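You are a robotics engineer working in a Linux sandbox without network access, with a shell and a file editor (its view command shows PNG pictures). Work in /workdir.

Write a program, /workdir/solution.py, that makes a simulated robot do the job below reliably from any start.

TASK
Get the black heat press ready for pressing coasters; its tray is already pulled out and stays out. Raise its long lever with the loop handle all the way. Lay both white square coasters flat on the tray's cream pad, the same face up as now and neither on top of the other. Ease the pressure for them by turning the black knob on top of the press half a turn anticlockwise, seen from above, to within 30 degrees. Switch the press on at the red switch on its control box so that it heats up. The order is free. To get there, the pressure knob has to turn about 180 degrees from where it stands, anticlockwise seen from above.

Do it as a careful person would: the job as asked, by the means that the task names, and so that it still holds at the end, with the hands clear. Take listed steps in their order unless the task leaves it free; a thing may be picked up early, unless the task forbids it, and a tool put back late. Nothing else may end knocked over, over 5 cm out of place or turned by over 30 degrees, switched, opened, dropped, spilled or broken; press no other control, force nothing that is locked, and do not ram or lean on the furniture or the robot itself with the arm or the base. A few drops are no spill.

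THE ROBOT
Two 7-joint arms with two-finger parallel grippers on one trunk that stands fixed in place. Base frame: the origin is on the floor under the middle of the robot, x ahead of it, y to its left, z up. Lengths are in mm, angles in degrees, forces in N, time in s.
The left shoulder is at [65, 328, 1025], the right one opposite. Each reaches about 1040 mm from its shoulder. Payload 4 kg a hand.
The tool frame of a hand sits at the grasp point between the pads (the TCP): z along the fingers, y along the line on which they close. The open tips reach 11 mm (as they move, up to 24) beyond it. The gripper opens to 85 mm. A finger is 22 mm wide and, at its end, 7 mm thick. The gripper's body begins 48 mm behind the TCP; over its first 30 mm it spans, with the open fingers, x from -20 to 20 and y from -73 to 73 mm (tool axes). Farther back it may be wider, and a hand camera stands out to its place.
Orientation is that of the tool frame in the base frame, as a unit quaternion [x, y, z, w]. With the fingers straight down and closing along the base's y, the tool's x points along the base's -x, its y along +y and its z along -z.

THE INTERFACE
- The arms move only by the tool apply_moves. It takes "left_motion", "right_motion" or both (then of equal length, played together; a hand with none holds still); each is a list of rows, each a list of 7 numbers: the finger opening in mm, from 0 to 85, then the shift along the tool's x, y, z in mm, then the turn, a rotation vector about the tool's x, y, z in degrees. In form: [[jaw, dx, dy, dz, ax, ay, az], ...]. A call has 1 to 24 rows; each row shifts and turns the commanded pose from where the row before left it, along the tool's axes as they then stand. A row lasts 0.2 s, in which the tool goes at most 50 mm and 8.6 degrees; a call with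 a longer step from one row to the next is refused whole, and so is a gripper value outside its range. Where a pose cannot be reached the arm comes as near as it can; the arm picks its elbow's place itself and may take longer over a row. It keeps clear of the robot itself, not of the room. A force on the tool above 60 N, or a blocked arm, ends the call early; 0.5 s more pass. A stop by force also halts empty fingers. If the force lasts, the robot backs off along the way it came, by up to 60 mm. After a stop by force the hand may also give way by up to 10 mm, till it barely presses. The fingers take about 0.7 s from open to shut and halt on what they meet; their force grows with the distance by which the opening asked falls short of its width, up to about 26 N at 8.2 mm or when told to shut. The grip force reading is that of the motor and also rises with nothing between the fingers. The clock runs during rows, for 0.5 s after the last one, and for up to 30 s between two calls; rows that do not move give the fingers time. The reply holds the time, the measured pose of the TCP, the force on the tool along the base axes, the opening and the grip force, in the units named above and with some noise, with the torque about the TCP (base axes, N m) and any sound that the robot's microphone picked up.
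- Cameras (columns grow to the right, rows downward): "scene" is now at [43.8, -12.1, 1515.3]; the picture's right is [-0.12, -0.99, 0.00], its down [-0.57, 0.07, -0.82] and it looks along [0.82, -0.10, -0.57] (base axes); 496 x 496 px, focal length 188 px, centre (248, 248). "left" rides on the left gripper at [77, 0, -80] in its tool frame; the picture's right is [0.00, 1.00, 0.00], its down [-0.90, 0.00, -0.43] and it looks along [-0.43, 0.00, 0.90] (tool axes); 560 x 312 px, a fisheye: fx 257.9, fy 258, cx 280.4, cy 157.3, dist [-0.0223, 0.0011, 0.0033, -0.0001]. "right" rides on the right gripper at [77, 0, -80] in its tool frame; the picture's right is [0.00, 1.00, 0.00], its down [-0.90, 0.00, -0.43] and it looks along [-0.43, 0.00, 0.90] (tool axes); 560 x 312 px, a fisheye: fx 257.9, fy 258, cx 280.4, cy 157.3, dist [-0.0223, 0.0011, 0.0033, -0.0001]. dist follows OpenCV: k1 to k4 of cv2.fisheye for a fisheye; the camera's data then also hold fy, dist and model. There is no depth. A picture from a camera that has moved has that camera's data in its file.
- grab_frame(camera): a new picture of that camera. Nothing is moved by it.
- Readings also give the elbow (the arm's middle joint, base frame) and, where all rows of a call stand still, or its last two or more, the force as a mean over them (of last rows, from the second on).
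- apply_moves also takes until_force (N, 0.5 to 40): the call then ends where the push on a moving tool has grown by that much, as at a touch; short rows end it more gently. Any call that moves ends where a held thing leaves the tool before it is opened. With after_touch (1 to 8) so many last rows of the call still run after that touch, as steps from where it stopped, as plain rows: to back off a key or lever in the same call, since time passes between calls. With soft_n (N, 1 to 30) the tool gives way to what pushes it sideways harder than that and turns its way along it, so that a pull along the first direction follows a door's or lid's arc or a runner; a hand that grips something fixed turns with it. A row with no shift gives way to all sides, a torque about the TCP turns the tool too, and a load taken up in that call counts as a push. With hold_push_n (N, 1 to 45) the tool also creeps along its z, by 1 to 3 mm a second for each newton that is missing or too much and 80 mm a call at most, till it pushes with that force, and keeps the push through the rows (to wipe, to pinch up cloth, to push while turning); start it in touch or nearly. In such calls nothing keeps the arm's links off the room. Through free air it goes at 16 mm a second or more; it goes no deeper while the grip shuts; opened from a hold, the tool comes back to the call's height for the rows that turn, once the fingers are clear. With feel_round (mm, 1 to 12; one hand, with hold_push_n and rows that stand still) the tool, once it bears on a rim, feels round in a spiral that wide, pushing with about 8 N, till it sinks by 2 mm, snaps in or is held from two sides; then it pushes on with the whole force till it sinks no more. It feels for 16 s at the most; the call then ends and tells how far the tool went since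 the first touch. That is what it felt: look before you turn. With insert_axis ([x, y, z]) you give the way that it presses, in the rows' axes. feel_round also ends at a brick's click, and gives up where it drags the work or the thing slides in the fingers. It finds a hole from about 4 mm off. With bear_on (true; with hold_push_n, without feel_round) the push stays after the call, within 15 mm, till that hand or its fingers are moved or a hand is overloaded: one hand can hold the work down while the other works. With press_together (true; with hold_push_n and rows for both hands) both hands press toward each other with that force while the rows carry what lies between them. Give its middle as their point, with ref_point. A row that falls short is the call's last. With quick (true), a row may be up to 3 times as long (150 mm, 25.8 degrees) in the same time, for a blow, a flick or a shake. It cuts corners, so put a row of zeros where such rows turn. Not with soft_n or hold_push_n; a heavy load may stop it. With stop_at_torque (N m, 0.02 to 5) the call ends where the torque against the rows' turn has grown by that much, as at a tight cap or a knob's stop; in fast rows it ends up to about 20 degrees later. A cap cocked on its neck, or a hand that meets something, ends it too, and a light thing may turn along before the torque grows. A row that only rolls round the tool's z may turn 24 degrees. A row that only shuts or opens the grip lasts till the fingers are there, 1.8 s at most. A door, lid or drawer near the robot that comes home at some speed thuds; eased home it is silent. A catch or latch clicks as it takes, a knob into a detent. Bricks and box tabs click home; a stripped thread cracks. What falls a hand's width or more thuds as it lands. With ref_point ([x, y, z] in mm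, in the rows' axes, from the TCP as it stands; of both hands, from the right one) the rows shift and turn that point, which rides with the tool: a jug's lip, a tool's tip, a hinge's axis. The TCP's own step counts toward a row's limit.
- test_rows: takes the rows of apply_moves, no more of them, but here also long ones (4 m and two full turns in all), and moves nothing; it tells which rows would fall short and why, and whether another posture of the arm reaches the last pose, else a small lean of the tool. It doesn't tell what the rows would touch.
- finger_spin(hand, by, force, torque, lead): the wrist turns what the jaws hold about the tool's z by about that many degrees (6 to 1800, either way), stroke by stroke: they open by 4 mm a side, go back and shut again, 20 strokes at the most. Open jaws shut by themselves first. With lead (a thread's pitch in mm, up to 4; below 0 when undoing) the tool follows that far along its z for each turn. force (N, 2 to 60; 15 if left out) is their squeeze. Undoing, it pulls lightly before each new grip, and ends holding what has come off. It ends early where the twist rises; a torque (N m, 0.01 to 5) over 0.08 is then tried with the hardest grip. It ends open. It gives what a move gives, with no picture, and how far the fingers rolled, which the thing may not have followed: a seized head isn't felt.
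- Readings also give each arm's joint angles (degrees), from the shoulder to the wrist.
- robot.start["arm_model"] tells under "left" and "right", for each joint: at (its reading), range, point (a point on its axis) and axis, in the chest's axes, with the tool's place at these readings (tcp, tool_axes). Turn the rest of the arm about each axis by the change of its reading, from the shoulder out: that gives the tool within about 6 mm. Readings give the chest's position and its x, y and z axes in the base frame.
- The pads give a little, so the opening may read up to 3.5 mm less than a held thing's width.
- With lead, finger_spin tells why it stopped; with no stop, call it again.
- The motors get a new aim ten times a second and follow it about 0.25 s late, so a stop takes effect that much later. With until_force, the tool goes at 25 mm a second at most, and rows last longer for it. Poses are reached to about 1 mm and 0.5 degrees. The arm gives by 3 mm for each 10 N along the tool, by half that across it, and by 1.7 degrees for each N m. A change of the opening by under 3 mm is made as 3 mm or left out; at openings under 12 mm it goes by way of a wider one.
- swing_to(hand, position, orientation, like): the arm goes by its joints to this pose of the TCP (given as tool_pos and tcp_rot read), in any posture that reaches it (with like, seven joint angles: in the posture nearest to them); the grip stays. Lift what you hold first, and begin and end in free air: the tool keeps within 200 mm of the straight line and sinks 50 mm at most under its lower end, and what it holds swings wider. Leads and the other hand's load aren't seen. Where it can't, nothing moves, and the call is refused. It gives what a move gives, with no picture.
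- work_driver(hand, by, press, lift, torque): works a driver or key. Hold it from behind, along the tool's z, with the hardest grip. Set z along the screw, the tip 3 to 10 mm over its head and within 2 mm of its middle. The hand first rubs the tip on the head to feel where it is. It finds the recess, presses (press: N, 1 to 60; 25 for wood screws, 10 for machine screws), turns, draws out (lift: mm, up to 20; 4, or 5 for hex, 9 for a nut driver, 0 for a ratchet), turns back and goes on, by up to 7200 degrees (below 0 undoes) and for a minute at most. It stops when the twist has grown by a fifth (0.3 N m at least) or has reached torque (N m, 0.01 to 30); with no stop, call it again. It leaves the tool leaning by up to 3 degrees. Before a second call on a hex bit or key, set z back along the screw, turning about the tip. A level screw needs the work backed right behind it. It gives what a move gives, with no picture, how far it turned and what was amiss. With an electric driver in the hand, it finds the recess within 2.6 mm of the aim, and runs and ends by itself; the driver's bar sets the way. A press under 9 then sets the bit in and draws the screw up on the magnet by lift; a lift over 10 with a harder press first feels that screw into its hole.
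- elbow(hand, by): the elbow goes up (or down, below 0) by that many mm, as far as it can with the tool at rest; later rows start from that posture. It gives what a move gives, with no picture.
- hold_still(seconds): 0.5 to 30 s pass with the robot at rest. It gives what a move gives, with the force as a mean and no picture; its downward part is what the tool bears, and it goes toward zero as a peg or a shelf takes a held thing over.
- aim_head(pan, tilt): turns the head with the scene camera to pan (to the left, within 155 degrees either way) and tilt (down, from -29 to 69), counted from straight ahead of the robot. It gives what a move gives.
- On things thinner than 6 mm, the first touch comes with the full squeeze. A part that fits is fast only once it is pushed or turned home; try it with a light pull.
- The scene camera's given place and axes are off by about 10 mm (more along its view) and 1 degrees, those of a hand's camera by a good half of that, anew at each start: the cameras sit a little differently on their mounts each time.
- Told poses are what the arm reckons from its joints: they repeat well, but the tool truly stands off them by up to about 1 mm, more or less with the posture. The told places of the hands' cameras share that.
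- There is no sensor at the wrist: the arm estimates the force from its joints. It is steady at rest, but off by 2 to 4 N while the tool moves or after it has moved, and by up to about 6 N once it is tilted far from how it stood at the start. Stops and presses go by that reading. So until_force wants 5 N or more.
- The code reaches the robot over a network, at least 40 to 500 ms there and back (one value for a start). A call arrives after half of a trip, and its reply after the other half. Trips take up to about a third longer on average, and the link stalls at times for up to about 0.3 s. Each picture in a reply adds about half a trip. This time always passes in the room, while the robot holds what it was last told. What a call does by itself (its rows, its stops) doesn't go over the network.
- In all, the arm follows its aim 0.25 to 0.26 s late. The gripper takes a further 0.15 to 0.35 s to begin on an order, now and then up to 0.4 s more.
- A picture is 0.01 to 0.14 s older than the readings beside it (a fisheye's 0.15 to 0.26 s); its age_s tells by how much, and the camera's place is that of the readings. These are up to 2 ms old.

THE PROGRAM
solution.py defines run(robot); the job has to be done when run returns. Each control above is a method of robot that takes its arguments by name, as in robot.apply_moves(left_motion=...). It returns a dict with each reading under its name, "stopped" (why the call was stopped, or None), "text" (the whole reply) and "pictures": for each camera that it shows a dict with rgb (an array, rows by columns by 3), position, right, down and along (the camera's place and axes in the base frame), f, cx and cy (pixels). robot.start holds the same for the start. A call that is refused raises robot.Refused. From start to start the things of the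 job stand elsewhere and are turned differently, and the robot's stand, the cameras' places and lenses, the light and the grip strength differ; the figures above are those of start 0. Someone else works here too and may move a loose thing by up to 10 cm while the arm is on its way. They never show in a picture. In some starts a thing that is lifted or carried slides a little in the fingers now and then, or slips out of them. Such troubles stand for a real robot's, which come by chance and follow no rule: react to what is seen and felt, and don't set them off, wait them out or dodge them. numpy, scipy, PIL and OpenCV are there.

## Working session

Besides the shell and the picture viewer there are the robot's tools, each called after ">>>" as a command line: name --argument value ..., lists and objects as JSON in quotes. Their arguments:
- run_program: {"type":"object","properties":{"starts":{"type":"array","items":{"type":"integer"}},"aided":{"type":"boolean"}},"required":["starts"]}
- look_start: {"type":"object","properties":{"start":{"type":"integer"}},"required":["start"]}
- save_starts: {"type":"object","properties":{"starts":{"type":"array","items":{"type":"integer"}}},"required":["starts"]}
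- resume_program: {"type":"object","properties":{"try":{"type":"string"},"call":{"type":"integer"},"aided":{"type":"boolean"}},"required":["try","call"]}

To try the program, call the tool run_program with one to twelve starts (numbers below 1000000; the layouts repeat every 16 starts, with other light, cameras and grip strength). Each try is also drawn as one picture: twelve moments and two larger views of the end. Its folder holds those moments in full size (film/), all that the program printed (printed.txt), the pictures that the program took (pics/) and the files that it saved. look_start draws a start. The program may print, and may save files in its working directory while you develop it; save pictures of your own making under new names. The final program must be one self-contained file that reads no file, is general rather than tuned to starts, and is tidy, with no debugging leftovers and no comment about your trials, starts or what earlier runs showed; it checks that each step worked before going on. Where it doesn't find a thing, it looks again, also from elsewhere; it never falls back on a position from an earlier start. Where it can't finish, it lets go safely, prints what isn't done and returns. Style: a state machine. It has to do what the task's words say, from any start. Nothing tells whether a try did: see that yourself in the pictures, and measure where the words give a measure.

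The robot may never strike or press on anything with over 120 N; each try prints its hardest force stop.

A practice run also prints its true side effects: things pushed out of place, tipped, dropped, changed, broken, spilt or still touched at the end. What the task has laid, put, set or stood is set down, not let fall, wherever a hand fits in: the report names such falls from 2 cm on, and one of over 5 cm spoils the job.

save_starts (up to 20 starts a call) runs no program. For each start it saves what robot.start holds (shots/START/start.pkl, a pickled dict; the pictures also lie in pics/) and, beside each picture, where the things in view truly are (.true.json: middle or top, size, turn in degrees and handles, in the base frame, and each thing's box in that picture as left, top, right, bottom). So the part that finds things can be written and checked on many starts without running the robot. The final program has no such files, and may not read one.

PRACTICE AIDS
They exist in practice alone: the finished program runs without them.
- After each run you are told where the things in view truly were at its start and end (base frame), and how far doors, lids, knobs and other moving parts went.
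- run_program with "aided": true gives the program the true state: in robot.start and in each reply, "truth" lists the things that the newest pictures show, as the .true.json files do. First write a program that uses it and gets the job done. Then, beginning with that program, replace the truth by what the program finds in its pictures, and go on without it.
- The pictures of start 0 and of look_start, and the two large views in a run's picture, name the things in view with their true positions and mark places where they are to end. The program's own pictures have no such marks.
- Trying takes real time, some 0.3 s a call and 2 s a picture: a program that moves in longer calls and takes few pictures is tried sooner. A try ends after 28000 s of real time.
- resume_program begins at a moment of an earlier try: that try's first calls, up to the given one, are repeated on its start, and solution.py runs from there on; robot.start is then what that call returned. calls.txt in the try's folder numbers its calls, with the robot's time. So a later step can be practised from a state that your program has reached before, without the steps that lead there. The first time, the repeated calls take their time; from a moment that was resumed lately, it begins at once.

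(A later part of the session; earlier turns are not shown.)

>>> run_program --starts '[16]'

```text
start 16: the program ran to its end; ended at 173 s after 87 calls; force stops 0; side effects: none; picture: runs/016_start16/film.png
truly, at the start (base frame, mm): heat press lever middle [704.0, 98.0, 1115.0], turned to -0.0 degrees (shut 0.0, open 75.0); blank coaster middle [509.0, 78.0, 722.0], turned -45.0 degrees; heat press pad top [549.0, -278.0, 812.0], turned -45.0 degrees; blank coaster middle [624.0, 28.0, 722.0], turned -41.0 degrees; pressure knob middle [969.0, -170.0, 1145.0], turned to -0.0 degrees (shut -270.0, open 270.0); red power switch middle [839.0, -292.0, 937.0], turned to -0.0 degrees (shut 0.0, open 22.0); pearl vinyl roll middle [545.0, 401.0, 1018.0], turned -45.0 degrees; roll end cap middle [413.0, 269.0, 908.0], turned -45.0 degrees; opal vinyl roll middle [582.0, 365.0, 1021.0], turned -45.0 degrees; pale vinyl roll middle [541.0, 398.0, 965.0], turned -45.0 degrees; roll end cap middle [451.0, 233.0, 909.0], turned -45.0 degrees; bronze vinyl roll middle [577.0, 361.0, 965.0], turned -45.0 degrees; glitter gold vinyl roll middle [529.0, 385.0, 908.0], turned -45.0 degrees; satin black vinyl roll middle [634.0, 302.0, 1027.0], turned -45.0 degrees; roll end cap middle [555.0, 140.0, 1027.0], turned -45.0 degrees; glitter purple vinyl roll middle [567.0, 350.0, 909.0], turned -45.0 degrees
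truly, at the end (base frame, mm): heat press lever middle [797.0, 4.0, 1259.0], turned to 75.0 degrees (shut 0.0, open 75.0); blank coaster middle [509.0, 78.0, 722.0], turned -45.0 degrees; heat press pad top [549.0, -278.0, 812.0], turned -45.0 degrees; blank coaster middle [624.0, 28.0, 722.0], turned -41.0 degrees; pressure knob middle [969.0, -170.0, 1145.0], turned to -182.5 degrees (shut -270.0, open 270.0); red power switch middle [839.0, -291.0, 938.0], turned to 22.0 degrees (shut 0.0, open 22.0); pearl vinyl roll middle [545.0, 401.0, 1018.0], turned -45.0 degrees; roll end cap middle [413.0, 269.0, 908.0], turned -45.0 degrees; opal vinyl roll middle [582.0, 365.0, 1021.0], turned -45.0 degrees; pale vinyl roll middle [541.0, 398.0, 965.0], turned -45.0 degrees; roll end cap middle [451.0, 233.0, 909.0], turned -45.0 degrees; bronze vinyl roll middle [577.0, 361.0, 965.0], turned -45.0 degrees; glitter gold vinyl roll middle [529.0, 385.0, 908.0], turned -45.0 degrees; satin black vinyl roll middle [634.0, 302.0, 1027.0], turned -45.0 degrees; roll end cap middle [555.0, 140.0, 1027.0], turned -45.0 degrees; glitter purple vinyl roll middle [567.0, 350.0, 909.0], turned -45.0 degrees
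truly, parts that move: heat press lever turns from 0 (shut) to 75 (open) degrees: -0 at the start, -0 to 75 on the way, 75 at the end; pressure knob turns from -270 (shut) to 270 (open) degrees: -0 at the start, -182.5 to 0.4 on the way, -182.5 at the end; red power switch turns from 0 (shut) to 22 (open) degrees: -0 at the start, -0 to 22 on the way, 22 at the end; heat press tray slides from 0 (shut) to 310 (open) mm: 310 at the start, 310 to 310 on the way, 310 at the end; heat press start key slides from 0 (shut) to 2 (open) mm: -0 at the start, -0 to -0 on the way, -0 at the end; heat press plus key slides from 0 (shut) to 2 (open) mm: -0 at the start, -0 to -0 on the way, -0 at the end; toggle link turns from -3 (shut) to 140 (open) degrees: -0 at the start, -0 to 132.8 on the way, 132.7 at the end; heat press swing arm turns from 0 (shut) to 46 (open) degrees: 0 at the start, 0 to 0 on the way, -0 at the end
```

```bash
cd /workdir; ls runs/016_start16; tail -n +18 runs/016_start16/log.txt | cut -c1-230
```

```text
calls.txt
film
film.png
log.txt
pics
printed.txt
solution.py
15 ['face_lever:592'] apply 2 t 27.7 [130.  199.7 219.8] yp -5 60 F [0.2 1.5 1.2] T 0.19 g 85.0 q [-22, 35, -82, 102, 54, 50, 53]
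16 ['face_lever:593'] swing 0 t 34.2 [227.  205.1 307.1] yp 0 0 F [-2.9  4.   1. ] T 1.06 g 85.0 q [-21, 80, -100, 127, 164, 63, -3]
17 ['read_lever:598'] apply 2 t 35.4 [226.8 205.4 307.1] yp 0 0 F [-2.7  2.8  1. ] T 0.92 g 85.0 q [-21, 81, -100, 127, 165, 63, -3]
18 ['read_lever:599'] PIC {'camera': 'right'}
    lever_angle -> 0.125
19 ['raise_lever:610'] apply 2 t 37.5 [262.2 204.7 306.9] yp 0 0 F [-1.3  3.   1.3] T 0.92 g 55.3 q [-18, 81, -99, 121, 166, 59, -2]
20 ['raise_lever:611'] apply 5 t 39.3 [321.4 205.3 307.7] yp 0 0 F [-2.1  1.3  0.4] T 0.67 g 55.3 q [-13, 82, -97, 111, 167, 55, -1]
21 ['raise_lever:612'] apply 1 t 40.7 [321.5 205.6 307.6] yp 0 0 F [-2.1  1.4  0.3] T 0.68 g 28.3 q [-12, 82, -97, 111, 167, 55, -1]
22 ['raise_lever:614'] apply 24 t 46.3 [322.7  92.4 473.5] yp 0 0 F [ 0.5  6.  -2.9] T 0.98 g 28.7 q [-17, 78, -122, 90, 130, 46, -16]
23 ['raise_lever:614'] apply 5 t 48.0 [322.8  60.7 487. ] yp 1 0 F [ 0.2  6.5 -2. ] T 1.05 g 28.7 q [-18, 79, -126, 85, 123, 45, -17]
24 ['raise_lever:616'] apply 24 t 53.6 [322.4  30.6 493.2] yp 0 0 F [ 0.1 10.2 -1.5] T 0.84 g 29.0 q [-18, 80, -128, 81, 120, 44, -19] heard: thud
25 ['raise_lever:616'] apply 7 t 55.8 [322.5  30.  492.9] yp 0 0 F [-3.6 20.8 -6. ] T 0.93 g 30.8 q [-18, 80, -128, 80, 118, 44, -19]
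26 ['raise_lever:620'] apply 1 t 58.3 [323.   31.1 494.3] yp 1 0 F [-1.   1.3 -0.5] T 0.59 g 55.6 q [-18, 80, -128, 80, 118, 44, -20]
27 ['raise_lever:621'] apply 5 t 60.1 [225.6  19.5 488.8] yp -1 1 F [-0.6  3.7  0.9] T 1.02 g 55.6 q [-30, 80, -132, 95, 117, 49, -24]
28 ['raise_lever:621'] apply 2 t 61.2 [228.   34.2 491.2] yp 0 0 F [-0.8  2.3  1.4] T 0.89 g 55.6 q [-29, 80, -131, 96, 117, 49, -24]
29 ['read_lever:598'] apply 2 t 62.9 [227.3  34.8 490.9] yp 0 0 F [-1.1  2.5  1.1] T 0.88 g 85.0 q [-29, 80, -131, 96, 116, 49, -23]
30 ['read_lever:599'] PIC {'camera': 'right'}
    lever_angle -> 75.375
31 ['turn_knob:651'] swing 0 t 66.8 [ 329.8 -172.   385.5] yp -45 22 F [-0.6  1.7  0.9] T 0.36 g 85.0 q [-8, 56, -74, 55, 108, 53, -61]
32 ['turn_knob:653'] apply 2 t 68.0 [ 328.2 -172.   385.3] yp -45 22 F [-0.2  1.7  0.7] T 0.4 g 85.0 q [-8, 56, -74, 56, 109, 54, -62]
33 ['read_knob:641'] PIC {'camera': 'right'}
    find_knob -> (array([ 375. , -217.5,  346. ]), -90.20615816072909)
34 ['turn_knob:659'] apply 3 t 69.8 [ 349.2 -179.1  371.9] yp -56 22 F [1.5 2.8 1.2] T 0.61 g 85.0 q [3, 59, -67, 43, 112, 61, -66]
35 ['knob_stroke:674'] apply 5 t 71.6 [ 375.  -218.   337.1] yp -56 22 F [-0.5  0.8  0.6] T 0.32 g 85.0 q [6, 65, -66, 32, 112, 55, -61]
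36 ['knob_stroke:675'] apply 1 t 73.6 [ 375.2 -217.7  337.1] yp -56 22 F [-0.1  1.   0.7] T 0.38 g 70.3 q [6, 65, -66, 32, 112, 56, -61]
37 ['read_knob:641'] PIC {'camera': 'right'}
    find_knob -> (array([ 376., -218.,  346.]), -91.68781144730464)
38 ['knob_stroke:679'] apply 10 t 77.6 [ 374.7 -217.9  337.2] yp -15 22 F [-0.9 -1.3 -0.6] T 0.64 g 70.3 q [-12, 73, -101, 33, 80, 43, 10]
39 ['knob_stroke:680'] apply 1 t 79.7 [ 375.4 -217.2  338.2] yp -15 22 F [0.2 2.2 3. ] T 0.62 g 85.0 q [-12, 73, -101, 33, 80, 42, 9]
40 ['read_knob:641'] PIC {'camera': 'right'}
    find_knob -> (array([ 375. , -218.5,  346. ]), -51.04006691940766)
41 ['knob_stroke:674'] apply 7 t 82.7 [ 374.1 -217.7  337.5] yp -56 22 F [0.8 3.  0. ] T 0.64 g 85.0 q [8, 63, -56, 32, 103, 53, -62]
42 ['knob_stroke:675'] apply 1 t 84.7 [ 374.9 -217.5  337.3] yp -56 22 F [ 0.3  5.  -0.2] T 0.57 g 64.8 q [8, 63, -56, 32, 103, 53, -62]
43 ['read_knob:641'] PIC {'camera': 'right'}
    find_knob -> (array([ 376., -218.,  346.]), -51.101749245000335)
44 ['knob_stroke:679'] apply 10 t 88.0 [ 376.4 -218.5  337.8] yp -15 22 F [7.2 1.6 2.8] T 1.02 g 63.3 q [-12, 71, -93, 33, 73, 40, 10]
45 ['knob_stroke:680'] apply 1 t 89.7 [ 376.4 -218.6  338. ] yp -15 22 F [0.6 3.5 1.7] T 0.83 g 84.7 q [-12, 71, -93, 33, 73, 40, 10]
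46 ['read_knob:641'] PIC {'camera': 'right'}
    find_knob -> (array([ 375., -218.,  346.]), -14.589465858600517)
47 ['knob_stroke:674'] apply 7 t 92.7 [ 373.7 -216.7  338.3] yp -56 22 F [-0.   3.7  0.7] T 0.41 g 84.7 q [10, 59, -35, 33, 85, 46, -62]
48 ['knob_stroke:675'] apply 1 t 94.7 [ 374.  -216.3  338.3] yp -56 22 F [-0.5  5.4  0.7] T 0.26 g 69.6 q [11, 59, -35, 32, 84, 47, -62]
49 ['read_knob:641'] PIC {'camera': 'right'}
    find_knob -> (array([ 375.5, -218. ,  346. ]), -15.111228118455982)
50 ['knob_stroke:679'] apply 10 t 97.9 [ 372.6 -217.7  338.6] yp -15 22 F [-1.8  3.3  1.7] T 0.48 g 69.6 q [-13, 68, -81, 34, 59, 36, 13]
51 ['knob_stroke:680'] apply 1 t 100.2 [ 372.6 -217.8  338.5] yp -15 22 F [1.9 1.1 0. ] T 0.39 g 85.0 q [-13, 68, -81, 34, 59, 36, 12]
52 ['read_knob:641'] PIC {'camera': 'right'}
    find_knob -> (array([ 375., -218.,  346.]), 25.954490328234378)
53 ['knob_stroke:674'] apply 7 t 103.2 [ 377.1 -218.   337.5] yp -56 22 F [ 1.3  1.5 -0.1] T 0.49 g 85.0 q [16, 57, -14, 31, 63, 41, -58]
54 ['knob_stroke:674'] apply 2 t 104.3 [ 374.5 -217.8  337.8] yp -56 22 F [ 1.6  2.3 -0.1] T 0.51 g 85.0 q [16, 57, -14, 32, 63, 41, -58]
55 ['knob_stroke:675'] apply 1 t 106.1 [ 375.3 -217.5  339.6] yp -56 22 F [2.2 2.4 3.1] T 0.8 g 70.0 q [16, 57, -13, 32, 64, 41, -59]
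56 ['read_knob:641'] PIC {'camera': 'right'}
    find_knob -> (array([ 375.5, -218. ,  346. ]), 24.399324353736247)
57 ['knob_stroke:679'] apply 10 t 109.3 [ 374.  -217.7  339.3] yp -16 22 F [3.2 0.7 3.7] T 0.78 g 69.6 q [-12, 65, -69, 34, 44, 33, 17]
58 ['knob_stroke:680'] apply 1 t 111.6 [ 374.  -217.7  339. ] yp -16 22 F [1.6 1.6 0.3] T 0.56 g 85.0 q [-12, 65, -69, 34, 44, 33, 17]
59 ['read_knob:641'] PIC {'camera': 'right'}
    find_knob -> (array([ 375., -218.,  346.]), 64.78148064636461)
60 ['knob_stroke:674'] apply 7 t 114.5 [ 375.2 -217.2  335.6] yp -55 22 F [1.1 2.3 0.2] T 0.58 g 85.0 q [20, 56, 4, 33, 45, 36, -54]
61 ['knob_stroke:674'] apply 2 t 115.7 [ 375.5 -217.2  337.4] yp -56 22 F [ 2.   2.3 -0.4] T 0.58 g 85.0 q [20, 56, 4, 32, 45, 37, -54]
62 ['knob_stroke:675'] apply 1 t 117.7 [ 375.3 -217.5  337.4] yp -56 22 F [2.2 2.6 1.7] T 0.69 g 63.3 q [20, 56, 4, 32, 45, 38, -54]
63 ['read_knob:641'] PIC {'camera': 'right'}
    find_knob -> (array([ 375.5, -218. ,  346. ]), 63.986153886473495)
64 ['knob_stroke:679'] apply 10 t 120.9 [ 374.7 -217.6  337.4] yp -28 22 F [-0.6  1.3  0.6] T 0.69 g 63.3 q [-4, 55, -36, 43, 36, 21, -8]
65 ['knob_stroke:680'] apply 1 t 122.3 [ 375.  -217.1  338.2] yp -28 22 F [ 0.6 -0.1  0.4] T 0.49 g 84.7 q [-4, 55, -36, 43, 36, 20, -8]
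66 ['read_knob:641'] PIC {'camera': 'right'}
    find_knob -> (array([ 375., -218.,  346.]), 91.53023725741754)
67 ['turn_knob:664'] apply 5 t 124.4 [ 316.9 -187.5  384.9] yp -28 22 F [ 1.2  1.8 -0.8] T 0.43 g 84.7 q [-10, 43, -37, 58, 34, 18, -10]
68 ['turn_knob:667'] apply 5 t 126.2 [200.9 -79.8 400.6] yp -35 30 F [0.5 2.6 1.6] T 0.61 g 84.7 q [-12, 21, -35, 83, 42, 24, -5]
69 ['check_pad:687'] apply 1 t 127.2 [200.7 -79.8 399.7] yp -35 30 F [1.  2.1 1. ] T 0.54 g 84.7 q [-12, 21, -35, 83, 42, 24, -5]
70 ['check_pad:688'] swing 0 t 133.3 [ 29.5  44.7 299.4] yp -1 80 F [-0.1  0.6  0.7] T 0.12 g 84.7 q [-31, 34, -75, 72, 32, 87, 97]
71 ['check_pad:689'] PIC {'camera': 'right'}
   cand [-78.5  99.5] 0.0 1.7 True
   cand [163. -97.] 0.0 1.68 True
72 ['switch_on:789'] swing 0 t 141.5 [ 79.5 -80.4 218.1] yp -35 30 F [0.3 2.  1.6] T 0.36 g 84.7 q [-50, 48, -82, 119, 125, 44, -25]
73 ['switch_on:791'] PIC {'camera': 'right'}
    display_is_lit -> False
74 ['switch_on:795'] apply 6 t 143.9 [ 101.3 -199.4  139.4] yp -12 14 F [-0.4  1.8  1.2] T 0.57 g 84.7 q [-59, 80, -77, 98, 166, 3, 5]
75 ['switch_on:796'] PIC {'camera': 'right'}
    find_switch -> [ 193.  -211.8  124.4]
76 ['switch_on:801'] apply 2 t 145.4 [ 106.5 -207.5  133.4] yp -12 15 F [-0.2  3.5 -0.3] T 0.77 g 2.1 q [-58, 80, -76, 95, 166, 1, 5]
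77 ['switch_on:802'] apply 5 t 147.2 [ 152.1 -208.7  132.9] yp -12 15 F [-0.   2.1  0.7] T 0.57 g 0.0 q [-52, 81, -76, 91, 152, 4, 18]
78 ['switch_on:803'] apply 17 t 151.6 [ 160.  -206.8  135.4] yp -12 15 F [ 0.1  2.2 -0.4] T 0.61 g 0.0 q [-51, 82, -77, 90, 152, 5, 19] a touch in row 14; it went on from row 16 heard: click
79 ['switch_on:804'] apply 3 t 152.9 [  96.9 -207.4  132.5] yp -12 15 F [-0.4  2.5  1.4] T 0.5 g 0.0 q [-60, 81, -76, 96, 151, 2, 20]
80 ['switch_on:805'] apply 6 t 154.9 [ 79.5 -80.1 218.8] yp -35 30 F [0.1 3.  0.6] T 0.63 g 85.0 q [-50, 55, -89, 120, 124, 52, -19]
81 ['switch_on:791'] PIC {'camera': 'right'}
    display_is_lit -> True
82 ['face_lever:592'] apply 9 t 157.9 [128.5 200.5 220.4] yp -5 60 F [-0.   0.7  2.2] T 0.23 g 85.0 q [-22, 45, -94, 102, 66, 62, 45]
83 ['face_lever:593'] swing 0 t 163.2 [227.   33.3 490.8] yp 0 0 F [ 0.6  1.5 -0.1] T 0.79 g 85.0 q [-40, 29, -63, 96, 70, -24, -31]
84 ['read_lever:598'] apply 2 t 164.3 [226.9  33.2 491.8] yp 0 0 F [0.1 2.4 0.3] T 0.92 g 85.0 q [-40, 29, -63, 96, 70, -24, -31]
85 ['read_lever:599'] PIC {'camera': 'right'}
    lever_angle -> 75.5
86 ['review:810'] swing 0 t 172.4 [ 29.8  44.7 299.7] yp -2 80 F [ 0.8  1.8 -1.4] T 0.25 g 85.0 q [-31, 35, -76, 72, 33, 87, 96]
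87 ['review:811'] PIC {'camera': 'right'}
```

```bash
cd /workdir/dev; ls; ls src; cat src/10_head.py src/20_dims.py src/30_geometry.py
```

```text
a.png
b.png
c.png
c1.py
cal
col.py
dev.sh
e1.py
e2.py
e3.py
e4.py
e5.py
e6.py
geo.py
hooks.py
kin.py
lib.py
m.png
mk.sh
mont.py
sheet.py
sol.py
src
t.py
truth.py
util.py
z.png
10_head.py
20_dims.py
30_geometry.py
40_pad.py
50_controls.py
60_coasters.py
70_hand.py
75_pinch.py
80_job.py
"""Gets a swing-away heat press ready for pressing coasters, with the right arm.

The cream pad is found with the head camera and then measured with the hand camera, whose
mounting error is solved for in the same fit. That fixes the press frame:

    origin  on the pad's top, in the middle of its free part
    U       along the tray, into the press (also the axis of the lever)
    V       to the left, along the lowered lever
    Z       up

The press's dimensions say where to look for each part; the part is then found in a picture
before it is touched, and the outcome is checked in a picture afterwards.
Lengths are in mm, angles in degrees, forces in N.
"""
from collections import Counter
from dataclasses import dataclass
from enum import Enum, auto

import cv2
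import numpy as np
from scipy import ndimage, optimize, signal
from scipy.spatial.transform import Rotation

U, V, Z = np.eye(3)

# The press, in the press frame.
PAD_WIDTH = 294.0
PAD_FRONT = -127.5                          # U of the pad's free end
PAD_REAR = 185.0                            # U at which the platen begins to hide the pad
TABLE = -92.0                               # Z of the top that the press stands on
LEVER_PIVOT = np.array([375.0, 0.0, 288.0])
LEVER_SLOPE = 5.3                           # of the lowered lever
LEVER_TRAVEL = 75.0
LOOP_HALF_WIDTH = 50.0                      # from the lever to either bar of the loop
LOOP_RADIUS = 206.0                         # from the pivot to the middle of those bars
KNOB_TOP = np.array([375.0, -218.0, 346.0])
LABEL_RADIUS = 17.5
SWITCH = np.array([193.0, -213.0, 124.0])
DISPLAY = np.array([263.0, -161.0, 190.0])
DISPLAY_UP = np.array([0.0, -0.6, 0.8])

# The coasters.
SIDE = 95.0
THICKNESS = 5.0
CORNER_RADIUS = 10.0

# The hand.
OPEN = 85.0
MOUNT_SPREAD = np.array([5, 5, 5, 0.6, 0.6, 0.6])   # expected error of the camera's told place
FINGERS_BELOW = 0.14                        # where the open fingers show in its picture,
FINGERS_BESIDE = 0.24                       # as tangents off the optical axis

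class Trouble(Exception):
    """A step did not work out."""


# ---------------------------------------------------------------------------- geometry

def unit(vector):
    return np.asarray(vector, float) / np.linalg.norm(vector)


def turn(axis, angle):
    """Rotation matrix for a turn about an axis."""
    return Rotation.from_rotvec(unit(axis) * np.radians(angle)).as_matrix()


def wrap(angle, period=360.0):
    return (angle + period / 2) % period - period / 2


def heading(vector):
    return float(np.degrees(np.arctan2(vector[1], vector[0])))


def grid(centre, first, second, half_first, half_second, step):
    """Evenly spaced points on a rectangle, indexed along its first and second direction."""
    a, b = (np.arange(-half, half + step / 2, step) for half in (half_first, half_second))
    return np.asarray(centre, float) + a[:, None, None] * first + b[None, :, None] * second


def angle_between(axes, other):
    return np.degrees(Rotation.from_matrix(axes.T @ other).magnitude())


def tool(yaw, pitch, roll):
    """Tool axes: fingers along U, turned left by yaw and dipped by pitch.

    The camera is underneath at roll 0, on the left at roll 90 and on top at roll 180.
    """
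    return turn(Z, yaw) @ turn(V, pitch) @ turn(U, roll) @ np.column_stack([-Z, V, U])


@dataclass
class Frame:
    """An upright frame, given by its origin and yaw in the robot's base frame."""
    origin: np.ndarray
    yaw: float

    def __post_init__(self):
        self.axes = turn(Z, self.yaw)

    def to_base(self, points):
        return self.origin + np.asarray(points, float) @ self.axes.T

    def from_base(self, points):
        return (np.asarray(points, float) - self.origin) @ self.axes


BASE = Frame(np.zeros(3), 0.0)


class View:
    """A picture with its camera placed in a frame; mount corrects the told place of the camera."""

    def __init__(self, picture, frame, mount=np.zeros(6)):
        self.picture = picture
        self.rgb = picture["rgb"]
        self.focal = np.array([picture["f"], picture.get("fy", picture["f"])])
        self.centre = np.array([picture["cx"], picture["cy"]])
        self.dist = picture.get("dist")
        told = frame.axes.T @ np.column_stack([picture[axis] for axis in ("right", "down", "along")])
        self.eye = frame.from_base(picture["position"]) + told @ mount[:3]
        self.axes = told @ Rotation.from_rotvec(np.radians(mount[3:])).as_matrix()

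    def _stretch(self, angle):
        return 1 + sum(k * angle ** (2 * i + 2) for i, k in enumerate(self.dist))

    def pixels(self, points):
        local = (np.asarray(points, float) - self.eye) @ self.axes
        if self.dist is None:
            return self.centre + self.focal * local[..., :2] / np.maximum(local[..., 2:], 1e-3)
        off_axis = np.linalg.norm(local[..., :2], axis=-1, keepdims=True) + 1e-9
        angle = np.arctan2(off_axis, local[..., 2:])
        return self.centre + self.focal * local[..., :2] / off_axis * angle * self._stretch(angle)

    def rays(self, pixels):
        flat = (np.asarray(pixels, float) - self.centre) / self.focal
        radius = np.linalg.norm(flat, axis=-1, keepdims=True) + 1e-9
        if self.dist is None:
            angle = np.arctan(radius)
        else:
            angle = radius
            for _ in range(6):
                angle = radius / self._stretch(angle)
        return np.concatenate([flat / radius * np.sin(angle), np.cos(angle)], -1) @ self.axes.T

    def on_plane(self, pixels, level, normal=Z):
        """The points of a plane that these pixels show."""
        rays = self.rays(pixels)
        return self.eye + rays * ((level - self.eye @ normal) / (rays @ normal))[..., None]

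    def shows(self, points, margin=3):
        """Whether a hand camera has these points in its picture, clear of the open fingers."""
        pixels = self.pixels(points)
        height, width = self.rgb.shape[:2]
        inside = ((pixels >= margin) & (pixels < np.array([width, height]) - 1 - margin)).all(-1)
        inside &= np.linalg.norm(pixels - self.centre, axis=-1) < width / 2 - 2 * margin
        local = (np.asarray(points, float) - self.eye) @ self.axes
        past_tips = local[..., 1] < FINGERS_BELOW * local[..., 2]
        return inside & (past_tips | (np.abs(local[..., 0]) < FINGERS_BESIDE * local[..., 2]))

    def sample(self, image, points):
        """Values of an image (the picture or a map made from it) at points in space."""
        pixels = self.pixels(points)
        where = [pixels[..., 1], pixels[..., 0]]
        planes = [ndimage.map_coordinates(plane.astype(np.float32), where, order=1, mode="nearest")
                  for plane in np.moveaxis(np.atleast_3d(image), -1, 0)]
        return np.stack(planes, -1) if image.ndim == 3 else planes[0]

    def logs(self, blur):
        """Logarithms of red, green and blue: light and colour cast only add to them."""
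        return np.moveaxis(np.log(cv2.GaussianBlur(self.rgb.astype(np.float32), (0, 0), blur) + 8), -1, 0)
```

```bash
cd /workdir/dev; cat src/40_pad.py src/50_controls.py
```

```text
# ---------------------------------------------------------------------------- finding the pad

def find_pad(picture):
    """Rough press frame from one picture: a level cream rectangle with the dark platen at one end."""
    view = View(picture, BASE)
    red, green, blue = view.logs(1.2)
    lit = green > np.percentile(green, 90) - 0.8
    cream = np.where(lit, 2 * green - red - blue, -1.0)
    best_fill, best = 0.88, None
    for level in np.median(cream[lit]) + np.arange(-0.04, 0.13, 0.015):
        mask = cv2.morphologyEx((cream > level).astype(np.uint8), cv2.MORPH_OPEN, np.ones((5, 5)))
        for outline in cv2.findContours(mask, cv2.RETR_EXTERNAL, cv2.CHAIN_APPROX_NONE)[0]:
            if cv2.contourArea(outline) < 800:
                continue
            fill, frame = pad_from_outline(view, outline[:, 0], red)
            if fill > best_fill:
                best_fill, best = fill, frame
    return best


def pad_from_outline(view, outline, redness):
    """How well an outline fills a rectangle of the pad's shape, and the frame that follows from it."""
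    rays = view.rays(outline)
    if rays[:, 2].max() > -0.2:
        return 0.0, None
    flat = (rays[:, :2] / -rays[:, 2:] * 1000).astype(np.float32)
    box = cv2.minAreaRect(flat)
    corners = np.column_stack([cv2.boxPoints(box), np.full(4, -1000.0)]) / 1000
    middle = corners.mean(0)
    ends = [(corners[i], corners[i - 1]) for i in range(4)]
    spread = np.linspace(1.1, 1.7, 7)[:, None, None]
    beyond = [middle + spread * (np.linspace(a, b, 12)[3:-3] - middle) for a, b in ends]
    a, b = ends[int(np.argmin([np.median(view.sample(redness, view.eye + side)) for side in beyond]))]
    scale = PAD_WIDTH / np.linalg.norm(a - b)
    inward = (a + b) / 2 - middle
    length = 2 * scale * np.linalg.norm(inward)
    origin = view.eye + scale * (middle - inward) - PAD_FRONT * unit(inward)
    if not (0.9 < length / (PAD_REAR - PAD_FRONT) < 1.2 and 550 < origin[2] < 1050):
        return 0.0, None
    return cv2.contourArea(flat) / (box[1][0] * box[1][1]), Frame(origin, heading(inward))



def pad_edge_pixels(view, reach):
    """Pixels on the pad's three free edges, each with its edge's outward direction and offset."""
    red, green, blue = view.logs(0.8)
    padness = green + 1.5 * (2 * green - red - blue)
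    half = PAD_WIDTH / 2
    found = []
    for outward, level, along, first, last in ((-U, -PAD_FRONT, V, -half, half),
                                               (V, half, U, PAD_FRONT, PAD_REAR),
                                               (-V, half, U, PAD_FRONT, PAD_REAR)):
        for place in np.linspace(first + 15 + reach / 2, last - 15 - reach / 2, 16):
            spot = outward * level + along * place
            pixel_size = 1 / np.linalg.norm(view.pixels(spot + outward) - view.pixels(spot))
            line = spot + np.arange(-reach - 3 * pixel_size, reach + 3 * pixel_size, pixel_size / 4)[:, None] * outward
            line = line[view.shows(line)]
            if len(line) < 24:
                continue
            strip = line + np.linspace(-6, 6, 7)[:, None, None] * along
            profile = view.sample(padness, strip).mean(0)
            fall = profile[:-12] - profile[12:]
            peaks = signal.find_peaks(fall, height=0.12, prominence=0.05)[0]
            if len(peaks):
                around = slice(peaks[0], peaks[0] + 13)
                weight = np.abs(np.gradient(view.sample(view.rgb, strip[:, around]).mean(0), axis=0)).sum(1) ** 2
                found.append([*view.pixels(weight @ line[around] / weight.sum()), *outward, level, pixel_size])
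    return np.array(found).reshape(-1, 7)


def measure_pad(pictures, frame, mount, reaches):
    """Press frame and camera mount that best explain the pad's edges in hand-camera pictures."""
    def misfit(guess):
        trial, parts = Frame(guess[:3], guess[3]), [0.3 * guess[4:] / MOUNT_SPREAD]
        for picture, edge in zip(pictures, edges):
            points = View(picture, trial, guess[4:]).on_plane(edge[:, :2], 0.0)
            parts.append(((points * edge[:, 2:5]).sum(1) - edge[:, 5]) / edge[:, 6])
        return np.concatenate(parts)

    for reach in reaches:
        edges = [pad_edge_pixels(View(picture, frame, mount), reach) for picture in pictures]
        guess = np.r_[frame.origin, frame.yaw, mount]
        for loss, scale in (("soft_l1", 2.0), ("cauchy", 0.6)):
            fit = optimize.least_squares(misfit, guess, loss=loss, f_scale=scale, x_scale="jac")
            guess = fit.x
        frame, mount = Frame(guess[:3], guess[3]), guess[4:]
    fitting = np.vstack(edges)[np.abs(fit.fun[6:]) < 1.5, 2:5]
    if min((fitting @ outward > 0).sum() for outward in (-U, V, -V)) < 4 * len(pictures):
        raise Trouble("the pad's edges are not where the pad was expected")
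    return frame, mount

# ---------------------------------------------------------------------------- reading the controls

def lever_point(angle, along_axis, radius):
    """A point in the plane of the loop, with the lever raised by an angle."""
    return LEVER_PIVOT + along_axis * U + radius * turn(U, angle + LEVER_SLOPE) @ V


def lever_angle(view):
    """How far the lever is raised, from its black loop against the wall; None if it is not seen."""
    brightness = view.logs(0.8)[1]
    angles, contrasts = np.arange(-6.0, LEVER_TRAVEL + 8, 0.25), []
    for angle in angles:
        bars = np.array([lever_point(angle, side * LOOP_HALF_WIDTH, LOOP_RADIUS + extra)
                         for side in (-1, 1) for extra in (-20, 0, 20)])
        across = turn(U, angle + LEVER_SLOPE) @ Z
        samples = view.sample(brightness, bars + np.array([-22, -15, -8, 0, 8, 15, 22])[:, None, None] * across)
        contrast = np.minimum(samples[:2].mean(0), samples[5:].mean(0)) - samples[2:5].mean(0)
        contrasts.append(contrast.mean() if view.shows(bars).all() else 0.0)
    contrasts = np.array(contrasts)
    return float(angles[contrasts > 0.9 * contrasts.max()].mean()) if contrasts.max() > 0.5 else None


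def find_knob(view):
    """Middle of the knob's white label and the heading of the red arrow on it; None if not seen."""
    points = grid(KNOB_TOP, U, V, 60, 60, 0.5)
    red, green, _ = (view.sample(plane, points) for plane in view.logs(0.6))
    radius = np.linalg.norm(grid((0, 0, 0), U, V, 26, 26, 0.5), axis=-1)
    label = np.abs(radius - LABEL_RADIUS + 2.5) < 2.5
    rim = np.abs(radius - LABEL_RADIUS - 2.5) < 2.5
    contrast = cv2.filter2D(red, -1, (label / label.sum() - rim / rim.sum()).astype(np.float32))
    middle = points[np.unravel_index(contrast.argmax(), contrast.shape)]
    on_label = np.linalg.norm(points - middle, axis=-1) < LABEL_RADIUS - 1.5
    redness = (red - green)[on_label]
    redness -= np.median(redness)
    if contrast.max() < 0.4 or redness.max() < 0.2:
        return None
    weight = np.maximum(redness - redness.max() / 2, 0)
    return middle, heading(weight @ (points[on_label] - middle))


def find_switch(view):
    """Middle of the red rocker; None if it is not seen."""
    points = grid(SWITCH, V, Z, 35, 35, 0.5)
    red, green, _ = view.logs(0.8)
    blobs, _ = ndimage.label(view.sample(red - green, points) > 0.7)
    areas = np.bincount(blobs.ravel())[1:] * 0.5 ** 2
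    if len(areas) == 0 or not 250 < areas.max() < 1000:
        return None
    return points[blobs == areas.argmax() + 1].mean(0)


def display_is_lit(view):
    """Whether the control box shows its red digits."""
    red, green, _ = np.moveaxis(view.sample(view.rgb, grid(DISPLAY, U, DISPLAY_UP, 46, 13, 1.0)), -1, 0)
    return bool((red - green > 40).sum() > 80)
```

```bash
cd /workdir/dev; cat src/60_coasters.py src/70_hand.py src/75_pinch.py
```

```text
# ---------------------------------------------------------------------------- finding the coasters

@dataclass
class Coaster:
    middle: np.ndarray      # of its top
    yaw: float

    @property
    def half_span(self):
        """How far it reaches from its middle along U or V."""
        angle = np.radians(self.yaw)
        return (SIDE / 2 - CORNER_RADIUS) * (abs(np.cos(angle)) + abs(np.sin(angle))) + CORNER_RADIUS


def find_coasters(view, centre, half_u, half_v, least_match=1.6):
    """White squares whose middles lie within a level rectangle round centre, the clearest first.

    Each side that shows clearly adds about 0.8 to a square's match.
    """
    step, border = 1.5, 67.5
    points = grid(centre, U, V, half_u + border, half_v + border, step)
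    red, _, blue = np.moveaxis(view.sample(view.rgb, points), -1, 0)
    seen = view.shows(points)
    white = 2 * blue - red
    slope = np.stack(np.gradient(ndimage.gaussian_filter(white, 1.3)), -1)
    slope *= (seen / (ndimage.maximum_filter(np.linalg.norm(slope, axis=-1), 5) + 2.0))[..., None]
    offsets = grid((0, 0, 0), U, V, border, border, step)
    yaws, matches = np.arange(-45.0, 45.0, 1.5), []
    for yaw in yaws:
        match = np.zeros(white.shape, np.float32)
        for quarter in range(4):
            inward, along, _ = turn(Z, yaw + 90 * quarter).T
            side = np.maximum(1 - np.abs(offsets @ inward + SIDE / 2) / step, 0)
            side *= np.abs(offsets @ along) < SIDE / 2 - CORNER_RADIUS
            rise = np.maximum(slope @ inward[:2] - np.abs(slope @ along[:2]), 0).astype(np.float32)
            match += cv2.filter2D(rise, -1, (side / side.sum()).astype(np.float32))
        matches.append(match)
    best = np.max(matches, 0) * (np.abs(points - centre)[..., :2] <= (half_u, half_v)).all(-1)
    best_yaw, found = yaws[np.argmax(matches, 0)], []
    while best.max() > least_match:
        at = np.unravel_index(best.argmax(), best.shape)
        off_middle = np.abs((points - points[at]) @ turn(Z, best_yaw[at])).max(-1)
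        face = white[seen & (off_middle < SIDE / 2 - 5)]
        is_white = len(face) > 0 and np.percentile(face, 30) > 0.2 * np.percentile(white[seen], 98)
        if DEBUG: log('   cand',points[at][:2],best_yaw[at],round(float(best.max()),2),is_white)
        if is_white:
            found.append(Coaster(points[at], float(best_yaw[at])))
        best[off_middle < (SIDE - 20 if is_white else 15)] = 0
    return found


def find_table_edge(view):
    """U of the front edge of the brown top beside the press; None if it is not seen."""
    points = grid((PAD_REAR - 15, PAD_WIDTH / 2 + 100, TABLE), U, V, 60, 85, 0.5)
    red, _, blue = view.logs(0.8)
    brown = view.sample(red - blue, points)
    rise = np.clip(brown[10:] - brown[:-10] - 0.1, 0.0, 0.6).mean(1)
    peaks, shape = signal.find_peaks(rise, height=0.07, prominence=0.06, width=0)
    if DEBUG: log('   edge',points[5:-5, 0, 0][peaks],rise[peaks].round(2).tolist())
    if len(peaks) == 0:
        return None
    return float(points[5, 0, 0] + 0.5 * (shape["left_ips"][0] + shape["right_ips"][0]) / 2)
DEBUG=0

# ---------------------------------------------------------------------------- the hand

def finger_reach(jaw):
    """How far the fingertips reach beyond the TCP at this opening."""
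    return float(np.interp(jaw, [0, 20, 40, 60, 85], [24.5, 24.0, 22.0, 18.5, 11.0]))


def tip_offset(axes, direction):
    """From the TCP to the spot of the shut fingertips that leads in a direction."""
    lead = direction @ axes
    return axes @ np.array([np.clip(40 * lead[0], -11, 11), np.clip(40 * lead[1], -7, 7), finger_reach(0)])


class Hand:
    """The right hand, moved and read in the press frame."""

    def __init__(self, robot):
        self.robot = robot
        self.reply = robot.start
        self.frame = BASE
        self.mount = np.zeros(6)
        self.jaw = OPEN

    @property
    def position(self):
        return self.frame.from_base(self.reply["right_tool_pos"])

    @property
    def axes(self):
        return self.frame.axes.T @ Rotation.from_quat(self.reply["right_tcp_rot"]).as_matrix()

    @property
    def gap(self):
        return self.reply["right_finger_gap"]

    def rows(self, poses, step, degrees=8.0):
        """Rows that lead through the poses in straight lines."""
        position, axes, rows = self.position, self.axes, []
        for goal, goal_axes in poses:
            shift = np.asarray(goal, float) - position
            twist = Rotation.from_matrix(axes.T @ goal_axes).as_rotvec()
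            count = int(max(np.linalg.norm(shift) / step, np.degrees(np.linalg.norm(twist)) / degrees)) + 1
            for _ in range(count):
                rows.append([self.jaw, *(shift @ axes / count).tolist(), *np.degrees(twist / count).tolist()])
                axes = axes @ Rotation.from_rotvec(twist / count).as_matrix()
            position = position + shift
        return rows

    def still(self, count):
        return [[self.jaw, 0, 0, 0, 0, 0, 0]] * count

    def play(self, rows, **options):
        """Plays rows; tells whether they were stopped early."""
        for first in range(0, len(rows), 24):
            self.reply = self.robot.apply_moves(right_motion=rows[first:first + 24], **options)
            if self.reply["stopped"]:
                return True
        return False

    def follow(self, poses, step=40.0, jaw=None):
        """Moves through the poses, expecting nothing in the way."""
        self.jaw = self.jaw if jaw is None else jaw
        if self.play(self.rows(poses, step) + self.still(1)):
            raise Trouble("the hand was stopped on its way: " + self.reply["stopped"])

    def go(self, position, axes=None, step=40.0, jaw=None):
        """Moves through free air, and makes sure that the hand got there."""
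        axes = self.axes if axes is None else axes
        for _ in range(3):
            self.follow([(position, axes)], step, jaw)
            miss = np.linalg.norm(self.position - position)
            if miss < 1.8 and angle_between(self.axes, axes) < 1.0:
                return
        if miss > 6.0:
            raise Trouble("a pose is out of reach")

    def feel(self, poses, step, force, then=()):
        """Moves slowly through the poses till the push has grown by force; tells whether it did."""
        if then:
            return self.play(self.rows(poses, step) + list(then), until_force=force, after_touch=len(then))
        return self.play(self.rows(poses, step), until_force=force)

    def swing(self, position, axes, posture):
        """Goes by the joints to a pose, in the posture nearest to the given one."""
        self.reply = self.robot.swing_to(
            hand="right", position=self.frame.to_base(position).tolist(),
            orientation=Rotation.from_matrix(self.frame.axes @ axes).as_quat().tolist(), like=list(posture))
        if self.reply["stopped"]:
            raise Trouble("the arm was stopped on its way: " + self.reply["stopped"])

    def grip(self, jaw):
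        self.jaw = jaw
        self.play(self.still(1))

    def look(self):
        return View(self.robot.grab_frame(camera="right")["pictures"]["right"], self.frame, self.mount)

class Pinch:
    """Hand poses for taking a coaster by its overhanging faces and for laying it down again.

    The coaster tips about its far edge. The fingers come in from the front left, one above it
    and one below, and are dipped by `tilt`; the coaster's own slope may be less than that.
    """
    HEADING = -20.0         # of the fingers; it keeps the wrist clear of the shoulder
    OVERLAP = 27.0          # how far they reach onto the coaster

    def __init__(self, coaster, table_edge):
        forward = turn(Z, self.HEADING) @ U
        tips = coaster.middle - forward * (coaster.middle[0] - table_edge + 8) / forward[0]
        self.half_span = coaster.half_span
        self.far_edge = coaster.middle + self.half_span * U - THICKNESS * Z
        self.to_near_edge = (tips - self.OVERLAP * forward - self.far_edge) * (1, 1, 0)

    def pose(self, far_edge, tilt, slope=None, jaw=THICKNESS, swivel=0.0):
        """The pose in which the lower finger bears the coaster's near edge."""
        tilted = turn(Z, swivel) @ turn(V, tilt)
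        axes = tilted @ tool(self.HEADING, 0, 90)
        near_edge = far_edge + turn(Z, swivel) @ turn(V, tilt if slope is None else slope) @ self.to_near_edge
        return near_edge + axes[:, 2] * (self.OVERLAP - finger_reach(jaw)) + tilted[:, 2] * jaw / 2, axes
```

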